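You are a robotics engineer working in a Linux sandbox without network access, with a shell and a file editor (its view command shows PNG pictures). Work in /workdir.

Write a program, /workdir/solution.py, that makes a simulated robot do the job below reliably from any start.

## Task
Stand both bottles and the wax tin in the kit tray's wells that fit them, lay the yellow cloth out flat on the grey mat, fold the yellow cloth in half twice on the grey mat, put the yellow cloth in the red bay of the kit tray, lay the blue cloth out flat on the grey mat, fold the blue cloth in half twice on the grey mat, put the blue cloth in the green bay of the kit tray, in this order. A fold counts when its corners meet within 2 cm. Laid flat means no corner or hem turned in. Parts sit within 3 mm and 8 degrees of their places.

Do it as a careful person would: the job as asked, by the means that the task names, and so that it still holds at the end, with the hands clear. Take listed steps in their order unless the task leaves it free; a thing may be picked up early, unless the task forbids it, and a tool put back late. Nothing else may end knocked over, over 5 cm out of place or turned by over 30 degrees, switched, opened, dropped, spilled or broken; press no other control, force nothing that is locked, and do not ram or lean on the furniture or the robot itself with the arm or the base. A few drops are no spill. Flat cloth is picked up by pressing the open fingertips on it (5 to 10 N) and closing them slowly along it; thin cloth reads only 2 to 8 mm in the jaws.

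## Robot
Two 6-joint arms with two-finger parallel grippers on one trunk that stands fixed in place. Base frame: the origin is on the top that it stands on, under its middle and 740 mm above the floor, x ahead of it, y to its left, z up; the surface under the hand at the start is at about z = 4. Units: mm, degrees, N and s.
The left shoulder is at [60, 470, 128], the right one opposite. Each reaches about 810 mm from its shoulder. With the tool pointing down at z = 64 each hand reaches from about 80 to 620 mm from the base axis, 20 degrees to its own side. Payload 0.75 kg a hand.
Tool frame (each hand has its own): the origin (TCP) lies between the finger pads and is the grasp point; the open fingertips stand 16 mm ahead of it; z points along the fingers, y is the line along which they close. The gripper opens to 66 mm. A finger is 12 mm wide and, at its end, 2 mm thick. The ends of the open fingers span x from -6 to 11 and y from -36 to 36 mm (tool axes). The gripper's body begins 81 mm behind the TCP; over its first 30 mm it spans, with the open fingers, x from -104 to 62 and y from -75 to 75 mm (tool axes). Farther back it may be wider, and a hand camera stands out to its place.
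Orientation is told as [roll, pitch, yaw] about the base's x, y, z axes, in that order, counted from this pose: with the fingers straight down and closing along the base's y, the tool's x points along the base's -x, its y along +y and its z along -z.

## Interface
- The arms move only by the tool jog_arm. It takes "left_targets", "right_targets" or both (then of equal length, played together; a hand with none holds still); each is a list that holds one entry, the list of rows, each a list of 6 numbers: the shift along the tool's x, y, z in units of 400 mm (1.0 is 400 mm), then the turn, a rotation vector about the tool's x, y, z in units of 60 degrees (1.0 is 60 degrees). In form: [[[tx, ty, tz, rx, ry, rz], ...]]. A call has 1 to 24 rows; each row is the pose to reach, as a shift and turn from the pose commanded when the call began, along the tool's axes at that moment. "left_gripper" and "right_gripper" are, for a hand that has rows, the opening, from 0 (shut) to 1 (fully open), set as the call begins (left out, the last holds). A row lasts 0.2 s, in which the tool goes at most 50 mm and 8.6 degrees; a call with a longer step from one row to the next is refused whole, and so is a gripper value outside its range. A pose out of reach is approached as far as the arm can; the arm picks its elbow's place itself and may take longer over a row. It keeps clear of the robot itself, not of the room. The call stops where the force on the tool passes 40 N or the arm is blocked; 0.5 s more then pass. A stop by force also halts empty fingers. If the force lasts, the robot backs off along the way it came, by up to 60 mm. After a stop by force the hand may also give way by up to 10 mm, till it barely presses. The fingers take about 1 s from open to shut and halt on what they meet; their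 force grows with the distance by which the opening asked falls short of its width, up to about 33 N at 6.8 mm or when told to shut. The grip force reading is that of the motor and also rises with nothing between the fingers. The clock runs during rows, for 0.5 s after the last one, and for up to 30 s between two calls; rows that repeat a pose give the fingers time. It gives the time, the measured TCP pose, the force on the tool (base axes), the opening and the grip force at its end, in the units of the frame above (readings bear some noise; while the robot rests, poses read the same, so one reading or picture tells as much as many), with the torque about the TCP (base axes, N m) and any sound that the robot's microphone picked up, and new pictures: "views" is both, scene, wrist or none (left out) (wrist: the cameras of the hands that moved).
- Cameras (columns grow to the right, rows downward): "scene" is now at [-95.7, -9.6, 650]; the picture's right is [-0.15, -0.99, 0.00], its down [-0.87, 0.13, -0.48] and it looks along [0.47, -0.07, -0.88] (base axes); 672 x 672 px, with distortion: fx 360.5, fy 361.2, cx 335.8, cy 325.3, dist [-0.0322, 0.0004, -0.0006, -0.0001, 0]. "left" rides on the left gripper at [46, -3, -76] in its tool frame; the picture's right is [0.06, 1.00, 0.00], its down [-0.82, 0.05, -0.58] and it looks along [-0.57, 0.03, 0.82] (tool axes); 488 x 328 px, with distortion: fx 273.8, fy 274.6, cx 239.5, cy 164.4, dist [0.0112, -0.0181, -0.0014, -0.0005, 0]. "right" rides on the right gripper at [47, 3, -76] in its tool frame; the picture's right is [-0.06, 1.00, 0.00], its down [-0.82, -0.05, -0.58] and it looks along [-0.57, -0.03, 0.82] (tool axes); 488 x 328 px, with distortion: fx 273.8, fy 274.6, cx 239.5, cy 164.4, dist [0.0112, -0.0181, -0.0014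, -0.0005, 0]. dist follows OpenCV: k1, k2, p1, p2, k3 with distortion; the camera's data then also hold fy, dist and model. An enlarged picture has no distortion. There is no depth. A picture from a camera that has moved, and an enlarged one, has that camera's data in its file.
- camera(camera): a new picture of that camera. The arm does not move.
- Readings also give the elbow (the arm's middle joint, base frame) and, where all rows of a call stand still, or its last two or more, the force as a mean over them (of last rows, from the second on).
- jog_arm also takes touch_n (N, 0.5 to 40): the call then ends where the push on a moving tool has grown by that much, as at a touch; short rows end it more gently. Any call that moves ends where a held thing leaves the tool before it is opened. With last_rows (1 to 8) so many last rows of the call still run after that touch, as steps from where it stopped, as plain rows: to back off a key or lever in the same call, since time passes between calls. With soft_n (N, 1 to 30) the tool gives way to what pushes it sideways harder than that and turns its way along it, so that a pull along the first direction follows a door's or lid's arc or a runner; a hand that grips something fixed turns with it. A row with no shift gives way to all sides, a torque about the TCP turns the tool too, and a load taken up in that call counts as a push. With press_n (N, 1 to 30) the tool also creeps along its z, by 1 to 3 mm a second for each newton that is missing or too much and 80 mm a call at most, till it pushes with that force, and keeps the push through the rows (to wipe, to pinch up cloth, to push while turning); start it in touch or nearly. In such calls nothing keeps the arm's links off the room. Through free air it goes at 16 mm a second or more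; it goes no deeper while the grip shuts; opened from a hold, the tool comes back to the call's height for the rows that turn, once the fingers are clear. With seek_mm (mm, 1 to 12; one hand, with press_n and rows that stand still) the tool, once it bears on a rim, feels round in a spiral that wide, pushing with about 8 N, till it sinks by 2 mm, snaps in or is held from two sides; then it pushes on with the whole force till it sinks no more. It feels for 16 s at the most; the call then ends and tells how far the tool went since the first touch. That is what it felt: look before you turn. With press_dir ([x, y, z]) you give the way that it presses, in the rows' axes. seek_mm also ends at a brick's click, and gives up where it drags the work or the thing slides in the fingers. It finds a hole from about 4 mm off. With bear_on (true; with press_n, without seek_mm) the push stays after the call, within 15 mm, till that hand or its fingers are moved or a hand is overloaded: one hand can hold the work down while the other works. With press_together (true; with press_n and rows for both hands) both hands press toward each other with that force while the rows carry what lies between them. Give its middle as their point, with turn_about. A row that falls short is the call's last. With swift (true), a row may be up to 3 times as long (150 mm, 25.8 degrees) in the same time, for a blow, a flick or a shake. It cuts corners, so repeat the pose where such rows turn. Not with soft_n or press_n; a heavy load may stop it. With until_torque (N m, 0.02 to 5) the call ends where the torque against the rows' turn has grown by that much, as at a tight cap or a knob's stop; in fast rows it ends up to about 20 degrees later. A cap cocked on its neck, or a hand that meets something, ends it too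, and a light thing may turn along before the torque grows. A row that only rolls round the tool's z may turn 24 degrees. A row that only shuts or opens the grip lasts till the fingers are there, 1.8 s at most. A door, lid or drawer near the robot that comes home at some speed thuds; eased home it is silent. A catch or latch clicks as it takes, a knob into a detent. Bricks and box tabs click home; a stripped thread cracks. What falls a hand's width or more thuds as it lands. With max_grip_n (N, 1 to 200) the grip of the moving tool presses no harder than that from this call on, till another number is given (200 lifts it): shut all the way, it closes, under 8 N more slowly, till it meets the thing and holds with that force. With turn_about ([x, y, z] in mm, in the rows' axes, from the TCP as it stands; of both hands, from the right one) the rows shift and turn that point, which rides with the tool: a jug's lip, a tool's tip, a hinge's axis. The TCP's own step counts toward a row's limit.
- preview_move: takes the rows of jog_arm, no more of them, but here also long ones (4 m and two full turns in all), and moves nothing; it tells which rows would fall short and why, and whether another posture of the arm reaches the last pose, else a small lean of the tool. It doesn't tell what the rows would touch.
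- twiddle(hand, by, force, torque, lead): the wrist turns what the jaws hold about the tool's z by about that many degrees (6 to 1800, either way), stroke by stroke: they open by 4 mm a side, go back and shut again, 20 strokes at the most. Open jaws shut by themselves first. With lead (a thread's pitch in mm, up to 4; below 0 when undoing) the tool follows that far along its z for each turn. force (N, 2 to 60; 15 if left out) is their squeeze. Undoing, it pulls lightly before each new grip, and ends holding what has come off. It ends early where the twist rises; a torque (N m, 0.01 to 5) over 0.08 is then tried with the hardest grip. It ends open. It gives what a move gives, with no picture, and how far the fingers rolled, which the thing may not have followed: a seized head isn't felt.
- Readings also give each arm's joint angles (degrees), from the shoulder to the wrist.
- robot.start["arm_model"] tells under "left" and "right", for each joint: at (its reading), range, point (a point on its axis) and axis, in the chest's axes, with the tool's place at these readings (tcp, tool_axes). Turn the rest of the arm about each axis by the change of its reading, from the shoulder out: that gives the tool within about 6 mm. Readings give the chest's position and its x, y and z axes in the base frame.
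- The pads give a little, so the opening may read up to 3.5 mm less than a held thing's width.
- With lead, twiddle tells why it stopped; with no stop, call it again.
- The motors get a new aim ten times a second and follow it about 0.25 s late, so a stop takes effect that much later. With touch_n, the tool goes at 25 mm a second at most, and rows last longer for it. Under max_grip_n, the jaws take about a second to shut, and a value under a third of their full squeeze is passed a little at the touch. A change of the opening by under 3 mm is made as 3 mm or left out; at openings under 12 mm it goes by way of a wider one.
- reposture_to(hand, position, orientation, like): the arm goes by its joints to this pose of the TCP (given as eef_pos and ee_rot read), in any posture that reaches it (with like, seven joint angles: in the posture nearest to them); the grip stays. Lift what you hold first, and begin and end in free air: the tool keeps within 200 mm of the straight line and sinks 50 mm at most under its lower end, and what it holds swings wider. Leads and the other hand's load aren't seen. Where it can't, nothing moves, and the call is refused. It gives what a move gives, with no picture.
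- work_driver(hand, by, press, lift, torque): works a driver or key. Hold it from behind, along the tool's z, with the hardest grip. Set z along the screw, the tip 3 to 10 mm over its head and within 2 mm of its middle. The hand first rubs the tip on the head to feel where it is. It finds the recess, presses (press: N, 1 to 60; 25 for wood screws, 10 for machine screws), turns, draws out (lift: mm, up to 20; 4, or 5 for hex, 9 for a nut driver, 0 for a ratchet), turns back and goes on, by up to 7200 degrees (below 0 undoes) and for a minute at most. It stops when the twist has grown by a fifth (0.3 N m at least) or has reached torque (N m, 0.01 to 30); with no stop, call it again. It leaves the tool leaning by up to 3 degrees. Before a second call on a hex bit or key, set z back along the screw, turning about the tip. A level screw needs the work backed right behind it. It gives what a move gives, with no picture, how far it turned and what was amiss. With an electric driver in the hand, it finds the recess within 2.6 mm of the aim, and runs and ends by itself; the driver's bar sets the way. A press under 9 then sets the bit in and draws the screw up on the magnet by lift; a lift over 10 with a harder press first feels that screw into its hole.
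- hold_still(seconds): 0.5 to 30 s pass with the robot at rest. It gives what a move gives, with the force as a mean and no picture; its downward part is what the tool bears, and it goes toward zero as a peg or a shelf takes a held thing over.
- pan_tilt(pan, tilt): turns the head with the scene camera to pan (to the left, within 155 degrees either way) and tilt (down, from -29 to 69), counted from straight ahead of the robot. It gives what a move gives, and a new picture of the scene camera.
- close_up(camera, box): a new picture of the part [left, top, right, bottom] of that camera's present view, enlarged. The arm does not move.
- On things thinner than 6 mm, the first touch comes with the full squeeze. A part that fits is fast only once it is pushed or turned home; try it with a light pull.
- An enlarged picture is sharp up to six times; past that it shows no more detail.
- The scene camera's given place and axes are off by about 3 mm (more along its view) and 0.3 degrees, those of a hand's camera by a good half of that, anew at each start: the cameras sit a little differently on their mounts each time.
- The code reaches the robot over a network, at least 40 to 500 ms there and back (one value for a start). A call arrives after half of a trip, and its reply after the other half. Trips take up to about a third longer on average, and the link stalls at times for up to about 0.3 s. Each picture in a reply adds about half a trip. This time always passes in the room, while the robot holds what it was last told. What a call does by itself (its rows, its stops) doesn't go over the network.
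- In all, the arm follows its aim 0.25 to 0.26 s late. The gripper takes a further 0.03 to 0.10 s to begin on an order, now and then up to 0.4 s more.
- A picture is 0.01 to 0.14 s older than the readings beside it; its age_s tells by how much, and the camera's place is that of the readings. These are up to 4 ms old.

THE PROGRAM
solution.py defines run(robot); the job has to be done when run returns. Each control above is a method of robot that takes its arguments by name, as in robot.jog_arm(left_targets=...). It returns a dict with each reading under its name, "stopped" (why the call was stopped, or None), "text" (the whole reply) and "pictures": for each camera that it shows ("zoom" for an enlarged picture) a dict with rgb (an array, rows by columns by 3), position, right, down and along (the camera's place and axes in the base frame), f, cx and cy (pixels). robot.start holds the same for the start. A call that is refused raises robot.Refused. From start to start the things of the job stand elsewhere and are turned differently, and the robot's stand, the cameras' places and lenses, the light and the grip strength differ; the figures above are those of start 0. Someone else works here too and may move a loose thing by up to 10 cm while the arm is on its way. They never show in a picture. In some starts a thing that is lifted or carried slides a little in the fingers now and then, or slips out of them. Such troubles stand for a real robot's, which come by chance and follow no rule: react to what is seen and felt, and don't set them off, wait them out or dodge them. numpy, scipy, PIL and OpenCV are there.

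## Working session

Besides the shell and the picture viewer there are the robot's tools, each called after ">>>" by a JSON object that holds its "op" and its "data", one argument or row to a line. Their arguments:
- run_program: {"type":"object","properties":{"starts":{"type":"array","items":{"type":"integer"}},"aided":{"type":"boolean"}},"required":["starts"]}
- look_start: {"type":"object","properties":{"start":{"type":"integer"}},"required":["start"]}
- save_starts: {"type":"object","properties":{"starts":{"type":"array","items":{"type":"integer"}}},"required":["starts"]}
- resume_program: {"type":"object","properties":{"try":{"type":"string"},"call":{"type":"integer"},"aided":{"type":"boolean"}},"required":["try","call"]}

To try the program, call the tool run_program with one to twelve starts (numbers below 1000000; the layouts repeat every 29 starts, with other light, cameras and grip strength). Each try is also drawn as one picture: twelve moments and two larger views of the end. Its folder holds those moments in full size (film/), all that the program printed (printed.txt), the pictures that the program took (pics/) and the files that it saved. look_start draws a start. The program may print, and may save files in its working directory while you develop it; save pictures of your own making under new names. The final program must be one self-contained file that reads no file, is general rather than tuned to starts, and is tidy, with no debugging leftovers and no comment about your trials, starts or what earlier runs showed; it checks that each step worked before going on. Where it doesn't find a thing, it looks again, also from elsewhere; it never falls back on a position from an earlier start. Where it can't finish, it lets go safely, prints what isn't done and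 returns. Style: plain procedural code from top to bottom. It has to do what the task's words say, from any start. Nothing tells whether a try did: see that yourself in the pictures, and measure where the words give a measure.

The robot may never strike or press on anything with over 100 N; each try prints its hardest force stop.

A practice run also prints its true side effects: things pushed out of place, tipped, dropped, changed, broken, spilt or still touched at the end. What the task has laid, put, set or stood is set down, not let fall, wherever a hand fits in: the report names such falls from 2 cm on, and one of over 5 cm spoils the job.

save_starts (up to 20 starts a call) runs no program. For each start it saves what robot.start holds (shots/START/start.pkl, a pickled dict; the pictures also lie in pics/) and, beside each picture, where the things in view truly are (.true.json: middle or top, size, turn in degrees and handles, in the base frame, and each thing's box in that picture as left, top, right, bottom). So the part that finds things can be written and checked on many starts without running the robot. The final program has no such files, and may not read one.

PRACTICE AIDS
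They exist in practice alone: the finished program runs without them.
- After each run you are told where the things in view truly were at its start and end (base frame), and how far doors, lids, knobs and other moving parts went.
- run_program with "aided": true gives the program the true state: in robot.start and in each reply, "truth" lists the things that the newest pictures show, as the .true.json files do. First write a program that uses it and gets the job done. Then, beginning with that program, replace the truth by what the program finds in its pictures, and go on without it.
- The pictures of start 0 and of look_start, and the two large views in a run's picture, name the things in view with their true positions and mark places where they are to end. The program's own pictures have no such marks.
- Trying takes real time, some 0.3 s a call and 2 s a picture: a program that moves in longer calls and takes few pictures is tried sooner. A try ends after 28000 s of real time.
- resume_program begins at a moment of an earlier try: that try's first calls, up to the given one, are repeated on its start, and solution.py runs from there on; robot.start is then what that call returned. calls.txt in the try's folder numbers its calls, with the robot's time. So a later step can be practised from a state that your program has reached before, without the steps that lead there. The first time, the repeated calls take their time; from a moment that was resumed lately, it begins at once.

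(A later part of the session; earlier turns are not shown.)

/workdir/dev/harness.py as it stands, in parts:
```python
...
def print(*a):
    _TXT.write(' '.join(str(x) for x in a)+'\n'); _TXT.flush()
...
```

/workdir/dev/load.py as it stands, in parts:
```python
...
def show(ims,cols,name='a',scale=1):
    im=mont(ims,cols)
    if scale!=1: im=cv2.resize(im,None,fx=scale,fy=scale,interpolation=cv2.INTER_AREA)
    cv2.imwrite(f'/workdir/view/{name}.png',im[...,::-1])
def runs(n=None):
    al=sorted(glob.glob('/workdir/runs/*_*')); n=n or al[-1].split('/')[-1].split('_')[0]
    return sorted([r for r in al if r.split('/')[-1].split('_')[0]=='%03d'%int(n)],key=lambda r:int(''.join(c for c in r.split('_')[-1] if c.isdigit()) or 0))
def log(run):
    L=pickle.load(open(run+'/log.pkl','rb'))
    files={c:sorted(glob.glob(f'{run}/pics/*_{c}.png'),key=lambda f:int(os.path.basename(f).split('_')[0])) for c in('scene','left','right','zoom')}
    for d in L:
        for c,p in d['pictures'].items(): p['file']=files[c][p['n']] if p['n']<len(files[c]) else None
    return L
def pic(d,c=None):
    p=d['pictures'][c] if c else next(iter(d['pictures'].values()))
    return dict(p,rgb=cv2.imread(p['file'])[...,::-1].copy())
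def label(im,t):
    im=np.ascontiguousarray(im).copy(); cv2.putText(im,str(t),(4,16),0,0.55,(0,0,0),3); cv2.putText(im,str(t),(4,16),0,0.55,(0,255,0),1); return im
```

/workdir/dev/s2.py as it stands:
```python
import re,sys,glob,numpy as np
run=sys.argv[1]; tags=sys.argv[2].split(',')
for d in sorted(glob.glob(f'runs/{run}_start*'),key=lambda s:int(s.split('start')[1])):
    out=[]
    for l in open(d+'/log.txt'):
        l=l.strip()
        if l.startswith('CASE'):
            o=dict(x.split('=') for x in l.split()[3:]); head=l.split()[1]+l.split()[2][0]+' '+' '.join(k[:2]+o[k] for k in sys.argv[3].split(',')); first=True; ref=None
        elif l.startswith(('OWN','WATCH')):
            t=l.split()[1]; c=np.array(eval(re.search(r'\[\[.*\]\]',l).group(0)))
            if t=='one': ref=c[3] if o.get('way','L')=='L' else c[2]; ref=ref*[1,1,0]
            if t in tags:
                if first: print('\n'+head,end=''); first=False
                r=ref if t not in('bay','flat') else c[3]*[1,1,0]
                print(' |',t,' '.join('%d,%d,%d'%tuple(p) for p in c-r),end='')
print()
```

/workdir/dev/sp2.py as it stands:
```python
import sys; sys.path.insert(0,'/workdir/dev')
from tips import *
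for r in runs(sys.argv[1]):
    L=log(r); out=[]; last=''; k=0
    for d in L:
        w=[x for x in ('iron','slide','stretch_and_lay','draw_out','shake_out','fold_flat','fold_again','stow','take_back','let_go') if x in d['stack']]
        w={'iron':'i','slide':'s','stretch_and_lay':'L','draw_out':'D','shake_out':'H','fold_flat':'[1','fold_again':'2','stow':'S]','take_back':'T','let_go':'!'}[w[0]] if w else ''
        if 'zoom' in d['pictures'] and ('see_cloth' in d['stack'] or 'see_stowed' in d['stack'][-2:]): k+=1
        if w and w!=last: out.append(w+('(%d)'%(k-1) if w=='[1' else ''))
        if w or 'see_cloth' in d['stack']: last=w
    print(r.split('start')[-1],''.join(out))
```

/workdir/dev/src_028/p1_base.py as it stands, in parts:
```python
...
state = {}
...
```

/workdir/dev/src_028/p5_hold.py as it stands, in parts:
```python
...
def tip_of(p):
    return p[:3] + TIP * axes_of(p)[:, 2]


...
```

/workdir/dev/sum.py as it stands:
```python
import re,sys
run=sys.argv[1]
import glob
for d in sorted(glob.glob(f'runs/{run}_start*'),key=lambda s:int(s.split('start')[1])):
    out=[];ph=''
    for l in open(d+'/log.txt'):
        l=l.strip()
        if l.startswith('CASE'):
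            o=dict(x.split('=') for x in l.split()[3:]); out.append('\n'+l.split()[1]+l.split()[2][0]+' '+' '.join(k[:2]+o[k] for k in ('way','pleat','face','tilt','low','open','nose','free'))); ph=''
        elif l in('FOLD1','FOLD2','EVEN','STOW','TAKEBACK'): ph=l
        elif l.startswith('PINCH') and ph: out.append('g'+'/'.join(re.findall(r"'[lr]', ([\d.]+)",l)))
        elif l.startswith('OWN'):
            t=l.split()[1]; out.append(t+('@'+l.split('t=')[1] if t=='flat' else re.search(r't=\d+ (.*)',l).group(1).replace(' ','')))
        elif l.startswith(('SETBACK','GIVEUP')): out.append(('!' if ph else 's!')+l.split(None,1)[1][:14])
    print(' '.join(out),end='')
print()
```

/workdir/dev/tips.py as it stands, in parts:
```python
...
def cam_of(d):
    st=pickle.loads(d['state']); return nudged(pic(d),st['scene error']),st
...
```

```bash
cd /workdir; sed -i "s/for k in ('way','pleat','face','tilt','low','open','nose','free')/for k in sys.argv[2].split(',')/" dev/sum.py; python3 dev/sum.py 028 tilt,from,height,carry | sed 's/flat@/@/'; python3 dev/sp2.py 028
```

```text
12y ti5 fr58 he6 ca25 @239 g2.2/6.5 one[1,11] g2.0 two[16,17] g8.2 hang[55,67] bay[13,20] 
12b ti3.5 fr46 he6 ca25 @606 g2.0/1.9 one[4,17] g1.8 g1.8 g2.2 two[24,24] g8.8 hang[87,97] bay[59,59]
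13y ti5 fr46 he6 ca0 @291 g2.5/2.6 one[4,15] g3.1 two[8,13] g8.2 hang[135,139] bay[108,108] 
13b ti3.5 fr58 he6 ca0 @685 g3.2/2.2 one[4,5] g2.1 two[14,22] g2.3 hang[41,44] bay[41,44]
14y ti5 fr58 he9 ca25 @358 g2.4/2.4 one[1,3] g6.5 two[14,19] g2.7 hang[50,64] bay[41,44] 
14b ti3.5 fr46 he9 ca25 @792 g3.6/3.1 one[18,15] g2.6 two[54,55] g8.7 hang[50,62] bay[31,42]
15y ti5 fr46 he9 ca0 @162 g1.7/6.2 one[12,5] g4.8 two[14,18] g2.4 hang[46,65] bay[23,24] 
15b ti3.5 fr58 he9 ca0 @541 g7.6/6.9 one[8,15] g7.8 two[164,164] !bad fold 
15b ti5 fr46 he9 ca0 s!time
16y ti3.5 fr58 he6 ca0 @237 g7.4/7.1 one[4,13] g2.8 two[14,16] g9.0 hang[120,121] bay[92,93] 
16b ti5 fr46 he6 ca0 @661 g7.1/2.2 one[6,14] g4.0 two[39,39] g9.0 hang[42,44] bay[31,42]
17y ti3.5 fr46 he6 ca25 @356 g6.5/5.9 one[6,12] g6.5 two[19,21] g2.5 hang[32,50] bay[20,22] 
17b ti5 fr58 he6 ca25 @749 g2.1/5.7 one[3,4] g2.1 two[6,13] g8.6 hang[102,111] bay[55,55]
18y ti3.5 fr58 he6 ca0 @227 g2.0/2.0 one[8,9] g3.1 two[11,13] g2.0 hang[46,48] bay[68,68] 
18b ti5 fr46 he6 ca0 @622 g2.4/2.7 one[3,6] g2.4 two[19,19] g2.4 hang[44,46] bay[59,59]
19y ti3.5 fr46 he6 ca25 @433 g6.3/2.2 one[2,5] g2.2 two[14,14] g2.4 hang[21,27] bay[19,27] 
19b ti5 fr58 he6 ca25 s!time
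20y ti5 fr58 he9 ca25 @393 g4.5/2.8 one[4,11] g3.1 two[168,168] !bad fold 
20y ti3.5 fr46 he9 ca25 @760 g2.1/4.9 one[3,6] g2.4 two[15,21] g8.0 hang[89,98] bay[52,55]
21y ti5 fr46 he9 ca0 @254 g6.8/5.3 one[7,8] g3.2 two[5,15] g2.5 hang[29,37] bay[21,21] 
21b ti3.5 fr58 he9 ca0 @597 g3.6/2.1 one[16,8] g6.5 two[17,22] g2.3 hang[42,53] bay[28,32]
22y ti5 fr58 he6 ca25 @627 g2.2/5.8 one[10,2] g1.8 g1.8 g2.2 two[18,18] g2.5 hang[19,47] bay[9,9]
23y ti5 fr46 he6 ca0 @530 g2.0/4.9 one[5,11] g2.4 two[25,25] g2.6 hang[61,62] bay[34,38] 
23b ti3.5 fr58 he6 ca0 s!time
12 DLii[1(4)2S]DLLi[1(12)2S]
13 DLLii[1(5)2S]DLLLii[1(15)2S]
14 DDLLi[1(5)2S]DLLisi[1(15)2S]
15 Li[1(2)2S]DLLii[1(11)2!HLiisL!
16 LLii[1(4)2S]DLLiLi[1(14)2S]
17 DLLii[1(5)2S]DLLi[1(13)2S]
18 DLi[1(3)2S]DLLi[1(11)2S]
19 DLsiiLi[1(7)2S]DDLLLi!
20 LsiiLii[1(7)2!HLLi[1(14)2S]
21 LLii[1(4)2S]DLLsi[1(13)2S]
22 LLiiLLiiLi[1(10)2S]
23 LLiiLiiLii[1(10)2S]DLLL!
```

```bash
cd /workdir; python3 dev/s2.py 028 one,off,lane,two from,height,lanes | sed 's/la((14,12),(46,8))/AB/; s/la((46,8),(14,12))/BA/; s/| [a-z]* /| /g'
```

```text
12y fr58 he6 AB | 6,257,5 7,9,22 0,0,5 7,258,5 | 2,1,28 6,6,19 0,0,5 -7,13,20 | -1,-6,16 1,1,9 0,0,5 -8,6,13 | -1,-5,18 1,1,10 0,0,5 -13,6,14 | 2,-3,22 2,2,13 0,0,5 -11,7,16
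12b fr46 he6 BA | -8,237,15 -13,-11,8 0,0,5 -12,238,5 | -14,-18,19 -14,-10,7 0,0,5 -11,10,16 | -17,-19,8 -16,-11,5 -1,-1,5 -27,0,10 | -18,-21,5 -16,-11,5 -1,-2,5 -21,-9,9 | -18,-19,7 -16,-11,5 -1,-2,5 -21,-8,9
13y fr46 he6 AB | -6,246,8 -14,4,21 0,0,19 -10,248,5 | -10,-1,19 -16,-1,10 -12,-6,11 -20,7,24 | -14,-9,13 -16,-1,6 -13,-7,6 -19,-10,14 | -16,-9,13 -16,-1,6 -13,-7,6 -21,-9,14 | -13,-5,17 -15,-1,8 -12,-6,9 -20,-4,19
13b fr58 he6 BA | -2,248,5 -2,5,9 0,0,10 1,251,5 | 0,1,26 -2,9,9 0,2,10 3,11,26 | -11,-8,20 -3,8,6 0,1,6 -10,2,24 | -9,-10,18 -3,7,5 0,1,5 -8,-11,21 | -7,-6,20 -3,7,5 0,1,5 -2,-4,24
14y fr58 he9 BA | -2,246,6 -1,-3,23 0,0,12 -3,246,5 | -5,1,35 -3,-4,19 1,0,12 -3,15,35 | -14,-9,17 -3,-6,15 1,0,11 -13,0,26 | -13,-8,20 -3,-6,15 1,0,11 -12,-1,26 | -12,-6,21 -2,-6,16 1,-1,11 -11,1,26
14b fr46 he9 AB | 14,257,9 7,13,12 0,0,5 17,239,5 | 8,-2,28 5,22,12 0,3,6 41,60,20 | 10,-10,21 3,21,11 0,3,5 37,55,15 | 3,-8,20 0,18,12 0,3,5 26,38,28 | 4,-8,19 0,18,12 0,3,5 27,41,27
15y fr46 he9 BA | -5,247,5 -1,-5,14 0,0,6 2,257,7 | -8,0,22 -2,-8,7 0,0,5 -2,11,25 | -11,-2,16 -2,-8,6 0,0,5 -11,2,19 | -11,-2,16 -2,-8,6 0,0,5 -10,2,18 | -10,-1,16 -1,-7,7 0,0,5 -9,4,19
15b fr58 he9 AB | -6,238,20 -14,-6,7 0,0,5 -13,241,5 | 6,-3,10 -13,-7,10 0,0,5 -36,148,6 | 6,-9,11 -13,-7,10 0,0,5 -36,148,6 | 4,-11,12 -13,-7,11 0,0,5 -36,148,5 | 7,-8,11 -13,-7,10 0,0,5 -46,147,6
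16y fr58 he6 AB | 3,248,19 6,11,25 0,0,10 2,252,5 | 0,-3,20 2,9,21 1,0,10 -7,15,24 | 6,-13,7 1,0,10 1,-1,9 -4,-2,12 | 5,-13,7 1,0,9 1,-1,9 -4,-3,11 | 5,-12,11 1,1,13 1,-1,9 -2,0,19
16b fr46 he6 BA | 1,251,20 8,11,12 0,0,5 6,248,5 | 2,2,39 7,18,12 2,4,5 8,40,32 | -14,-23,9 1,13,8 2,4,5 8,39,37 | -15,-27,4 1,10,6 2,4,5 -11,-8,14 | -14,-26,7 1,10,6 2,4,5 0,0,22
17y fr46 he6 AB | 0,256,8 3,12,23 0,0,8 3,251,5 | -6,2,17 -5,6,14 1,-1,5 -5,19,14 | -4,-4,11 -6,4,11 1,-1,5 -9,7,14 | -4,-4,11 -6,4,10 1,-1,5 -13,8,13 | -3,-3,13 -5,5,13 1,-1,5 -13,12,14
17b fr58 he6 BA | 0,249,21 -4,-2,12 0,0,5 -3,250,8 | -1,-1,18 -3,-4,11 0,-1,5 -2,17,30 | -5,-2,6 -3,-4,5 0,-1,5 -11,-2,12 | -1,-8,5 -3,-4,5 0,-1,5 -5,-9,12 | 1,-6,9 -3,-4,5 0,-1,5 -4,-5,17
18y fr58 he6 BA | -2,240,8 -3,-8,25 0,0,12 1,247,5 | -4,-10,21 -5,-13,21 0,0,12 -2,-2,21 | -6,-12,15 -6,-15,15 -3,-3,9 -7,-5,19 | -6,-12,13 -6,-15,13 -4,-5,8 -4,-7,19 | -5,-12,14 -6,-15,14 -4,-4,8 -3,-5,18
18b fr46 he6 AB | 5,243,19 0,-6,14 0,0,5 6,246,5 | 15,-6,12 1,-6,15 0,-1,5 20,11,25 | 15,-12,5 0,-7,10 0,-3,5 19,3,20 | 17,-14,5 -1,-7,8 0,-3,5 7,-5,15 | 19,-12,5 2,-7,9 2,-3,5 11,-2,19
19y fr46 he6 BA | 8,252,18 -2,5,8 0,0,9 10,251,13 | -6,-2,5 -1,7,8 2,1,8 -1,16,30 | -9,-4,5 -1,6,6 2,1,6 -15,3,6 | -5,-11,5 4,0,6 2,1,5 -6,-8,8 | -3,-9,5 5,2,7 3,3,6 -4,-4,13
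20y fr58 he9 AB | 11,243,25 11,2,23 0,0,8 13,246,24 | 3,10,16 1,8,17 1,2,8 -4,172,13 | 5,3,13 0,7,14 2,2,8 -5,169,9 | 3,4,14 0,7,14 2,2,8 -5,169,9 | 7,4,15 2,8,17 2,1,8 -4,169,8
20y fr46 he9 BA | -1,249,17 0,6,6 0,0,5 0,252,5 | 3,-11,20 1,5,5 0,1,5 12,23,26 | -2,-13,9 -1,1,5 0,1,5 -14,-2,22 | 0,-15,8 -1,0,5 0,1,5 -9,-8,21 | 2,-14,7 1,0,5 1,1,5 -2,-3,25
21y fr46 he9 AB | -3,248,18 4,7,20 0,0,12 0,254,6 | -4,1,19 2,2,18 1,-1,9 5,21,33 | -4,-5,11 0,-5,10 1,-2,7 -1,-3,16 | -4,-5,11 0,-4,10 1,-2,7 -2,-4,17 | -2,-4,12 3,-4,11 2,-2,7 2,-1,22
21b fr58 he9 BA | -2,246,9 2,8,8 0,0,12 12,239,5 | 2,-7,16 4,-7,11 -1,0,10 17,11,18 | 1,-8,12 3,-7,10 -1,0,9 2,-4,19 | 1,-8,12 4,-7,9 -1,0,9 5,-6,19 | 4,-7,15 6,-7,10 0,0,10 14,7,25
22y fr58 he6 BA | -3,256,16 -2,1,10 0,0,10 5,250,14 | 1,10,10 -2,1,9 0,0,10 10,30,23 | -3,11,12 -2,1,9 0,0,9 -4,22,6 | -3,10,11 -2,1,9 0,0,9 -6,16,8 | -3,10,11 -2,1,9 0,0,9 -4,18,8
23y fr46 he6 BA | 2,244,31 4,10,25 0,0,5 4,249,10 | -13,-8,5 -9,4,12 -2,6,5 9,17,16 | -16,-13,5 -9,3,7 -2,6,5 -15,0,16 | -14,-17,5 -8,1,7 -2,6,5 -8,-9,16 | -12,-16,5 -6,1,8 -1,6,5 -5,-7,16
```

```bash
cd /workdir; cat > /tmp/w.py <<'E'
import sys; sys.path.insert(0,'/workdir/dev')
from tips import *
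ims=[]
for s in '3','5','6','11','2','8':
    r=[r for r in runs('027') if r.split('start')[-1]==s][0]; L=log(r)
    ii=[i for i,d in enumerate(L) if 'even_up' in d['stack'] and d['pictures']]
    i=ii[0]; d=L[i]; k=list(d['pictures'])[0]; im=pic(d,k) if True else None
    im=im['rgb'] if isinstance(im,dict) else im
    ims.append(label(cv2.resize(im[60:300,120:360],(240,240)),s))
    j=ii[1]; cam,st=cam_of(L[j]); ims.append(cv2.resize(cam['rgb'],(240,240),interpolation=cv2.INTER_AREA))
    j=[j for j in range(j+1,len(L)) if 'zoom' in L[j]['pictures']][0]; cam,st=cam_of(L[j]); ims.append(cv2.resize(cam['rgb'],(240,240),interpolation=cv2.INTER_AREA))
show(ims,6)
E
grep -n "def pic" -A4 dev/*.py | head; python3 /tmp/w.py; for s in 2 3 5 6 11; do awk '/EVEN/{p=1} /OWN bay/{p=0} p&&/PINCH|NOSE|OWN/' runs/027_start$s/log.txt | cut -c1-130; done
```

```text
dev/load.py:19:def pic(d,c=None):
dev/load.py-20-    p=d['pictures'][c] if c else next(iter(d['pictures'].values()))
dev/load.py-21-    return dict(p,rgb=cv2.imread(p['file'])[...,::-1].copy())
dev/load.py-22-def label(im,t):
dev/load.py-23-    im=np.ascontiguousarray(im).copy(); cv2.putText(im,str(t),(4,16),0,0.55,(0,0,0),3); cv2.putText(im,str(t),(4,16),0,0.55,(0,255,0),1); return im
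   NOSE 16 61.0
   PINCH 0 [('r', 61.4, 1, 'at 1.4 z 0.3 tilt -0.1')]
   OWN nose [[245, -163, 6], [245, -149, 16], [245, -153, 12], [258, -148, 15]] t=1070 [20, 22]
   OWN even [[245, -164, 6], [244, -149, 16], [245, -153, 12], [257, -148, 16]] t=1080 [20, 22]
   PINCH 0 [('r', 3.2, -5, 'at 0.1 z 3.6 tilt 6.5')]
   NOSE 16 46.0
   PINCH 0 [('r', 2.3, -5, 'at 1.0 z 4.5 tilt 0.0')]
   OWN nose [[260, -216, 20], [271, -200, 8], [263, -208, 18], [271, -201, 26]] t=352 [19, 23]
   OWN even [[259, -219, 23], [264, -199, 7], [266, -205, 22], [264, -204, 24]] t=359 [21, 26]
   PINCH 0 [('r', 2.3, -3, 'at 0.7 z 7.3 tilt 6.5')]
   NOSE 12 58.0
   PINCH 0 [('r', 2.1, -1, 'at 0.4 z 3.6 tilt 0.3')]
   OWN nose [[225, -172, 11], [231, -160, 9], [220, -144, 5], [231, -166, 25]] t=1449 [28, 32]
   OWN even [[220, -168, 5], [212, -155, 13], [219, -146, 5], [225, -178, 22]] t=1456 [33, 37]
   PINCH 0 [('r', 2.3, 3, 'at 1.1 z 3.8 tilt 6.2')]
   NOSE 12 59.0
   PINCH 0 [('r', 3.8, -4, 'at 0.8 z 4.4 tilt -0.1')]
   OWN nose [[258, -161, 23], [252, -166, 9], [254, -163, 12], [266, -142, 36]] t=525 [28, 39]
   OWN even [[255, -169, 28], [246, -168, 15], [247, -163, 13], [259, -153, 38]] t=534 [20, 30]
   PINCH 0 [('r', 2.2, 5, 'at 0.4 z 4.1 tilt 6.5')]
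   NOSE 16 61.0
   PINCH 0 [('r', 5.4, -1, 'at 1.6 z 3.9 tilt -0.1')]
   OWN nose [[241, -156, 27], [239, -156, 5], [240, -152, 5], [248, -142, 30]] t=836 [17, 30]
   OWN even [[241, -168, 25], [234, -156, 7], [237, -154, 6], [245, -145, 29]] t=843 [23, 27]
   PINCH 0 [('r', 2.2, 20, 'at -0.7 z 6.5 tilt 6.0')]
```

View /workdir/view/a.png

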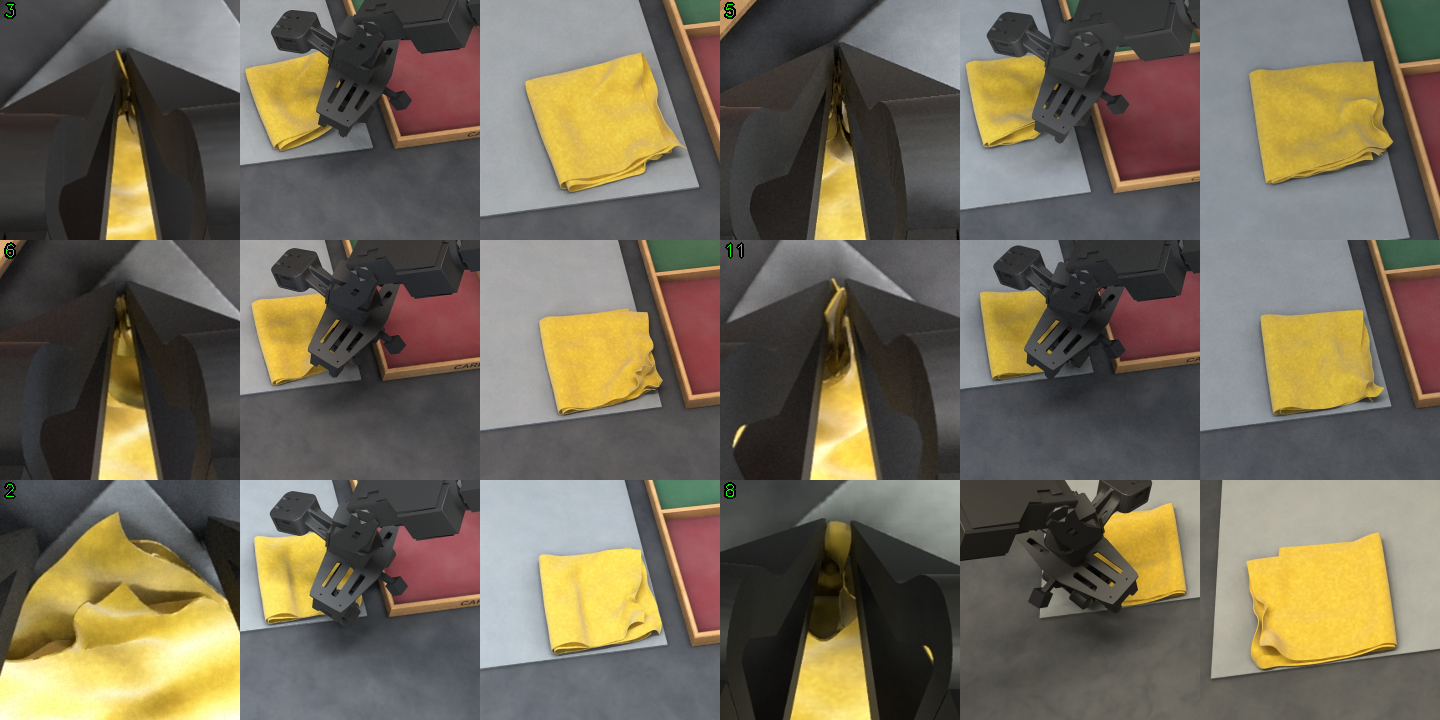

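```bash
cd /workdir; cat > /tmp/w.py <<'E'
import sys,re; sys.path.insert(0,'/workdir/dev')
from tips import *
ims=[]
for r in runs('028'):
    s=r.split('start')[-1]; L=log(r); T=open(r+'/log.txt').read()
    hang=re.findall(r'PINCH 0 \[\(.r., ([\d.]+), (-?\d+)[^\n]*\n(?:#[^\n]*\n)*   OWN hang (\[\[.*\]\])',T); bay=re.findall(r'OWN bay (\[\[.*\]\]) t=\d+ \[(\d+)',T)
    ii=[i for i,d in enumerate(L) if 'stow' in d['stack'] and 'zoom' in d['pictures']]
    for n,(i,h,b) in enumerate(zip(ii,hang,bay)):
        cam,st=cam_of(L[i]); state.update(st); p=st['aim']['right']; c=np.array(eval(h[2]))-tip_of(p); c2=np.array(eval(b[0])); c2=c2-np.r_[c2[:,0].mean(),c2[:,1].min(),0]
        print(s,n,'tilt %d g%s d%s'%(-p[5],h[0],h[1]),' '.join('%d,%d,%d'%tuple(q) for q in c),'| bay',b[1],' '.join('%d,%d,%d'%tuple(q) for q in c2))
        if s+str(n) in ('120','121','131','140','170','180','190','220'):
            ims.append(label(cv2.resize(cam['rgb'],(340,340),interpolation=cv2.INTER_AREA),s+':'+str(n)))
            j=[j for j in range(i+1,len(L)) if 'zoom' in L[j]['pictures'] and L[j]['stack'][-2]=='see_stowed' or 'zoom' in L[j]['pictures'] and 'see_stowed' in L[j]['stack'] and 'locate_tray' not in L[j]['stack'] and j>i][0]
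            ims.append(cv2.resize(cam_of(L[j])[0]['rgb'],(340,340),interpolation=cv2.INTER_AREA))
show(ims,4)
E
python3 /tmp/w.py
```

```text
12 0 tilt 24 g8.2 d14 -54,-49,-73 -53,-40,-76 -56,0,-95 -59,-55,-56 | bay 13 4,0,24 2,4,15 -1,6,6 -4,10,17
12 1 tilt 24 g8.8 d14 -54,40,-125 -59,44,-122 -46,16,-93 -52,-42,-80 | bay 59 5,54,8 -3,55,8 17,16,18 -19,0,6
13 0 tilt 0 g8.2 d15 1,65,-127 0,72,-122 -43,-1,-110 -34,-58,-92 | bay 108 33,59,6 29,64,7 -7,2,9 -56,0,10
13 1 tilt 0 g2.3 d16 -57,-15,-100 -58,9,-77 -54,19,-100 -60,-21,-84 | bay 41 2,0,20 -3,23,6 -3,41,6 4,9,23
14 0 tilt 24 g2.7 d15 -59,-13,-102 -55,-8,-105 -41,15,-105 -78,-17,-65 | bay 41 -2,0,20 4,0,12 19,20,6 -20,28,22
14 1 tilt 24 g8.7 d13 -35,-21,-103 -48,-5,-86 -55,2,-108 -21,-34,-72 | bay 31 4,0,19 -6,27,14 -13,17,7 16,25,35
15 0 tilt 0 g2.4 d14 -46,-23,-101 -54,-16,-106 -45,8,-110 -68,-31,-64 | bay 23 2,0,16 -3,0,8 10,17,6 -9,20,19
16 0 tilt 0 g9.0 d12 -1,77,-118 -20,74,-122 -46,-4,-118 -34,-37,-100 | bay 92 31,74,9 9,72,6 -18,25,17 -22,0,27
16 1 tilt 0 g9.0 d14 -46,25,-116 -22,10,-95 -39,12,-105 -27,-12,-103 | bay 31 -3,4,6 8,26,11 -7,29,6 3,0,35
17 0 tilt 24 g2.5 d15 -63,-11,-89 -58,-10,-87 -47,13,-109 -67,-11,-71 | bay 20 -3,0,13 0,3,11 10,6,6 -8,13,14
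17 1 tilt 24 g8.6 d14 -39,42,-125 -40,50,-123 -55,26,-103 -56,-50,-81 | bay 55 19,20,10 15,25,12 -2,2,6 -31,0,9
18 0 tilt 0 g2.0 d16 -9,-6,-121 -46,10,-122 -45,21,-119 -41,-18,-93 | bay 68 26,0,6 -16,44,15 -11,56,9 0,21,6
18 1 tilt 0 g2.4 d14 -32,2,-109 -56,0,-115 -59,28,-102 -55,-15,-88 | bay 59 16,5,7 1,0,6 -11,57,6 -7,24,14
19 0 tilt 24 g2.4 d14 -54,7,-105 -51,6,-99 -54,7,-100 -64,-9,-87 | bay 19 -4,0,6 9,13,6 0,12,13 -4,5,28
20 0 tilt 24 g8.0 d12 -26,42,-129 -26,37,-120 -51,0,-113 -36,-45,-87 | bay 52 19,38,6 16,34,11 -9,0,6 -25,12,23
21 0 tilt 0 g2.5 d15 -66,3,-98 -52,4,-109 -47,11,-112 -64,-12,-89 | bay 21 -10,0,11 6,1,11 9,6,6 -6,6,20
21 1 tilt 0 g2.3 d14 -51,-33,-97 -64,-24,-104 -67,-15,-105 -32,-39,-74 | bay 28 2,0,9 -6,10,8 -11,21,10 16,16,24
22 0 tilt 24 g2.5 d14 -44,-14,-85 -49,-7,-97 -44,1,-112 -43,-17,-69 | bay 9 0,0,15 -3,2,10 1,2,9 2,9,13
23 0 tilt 0 g2.6 d14 -60,17,-100 -47,12,-95 -33,30,-92 -43,-29,-82 | bay 34 -10,8,6 6,0,13 12,28,6 -8,1,23
```

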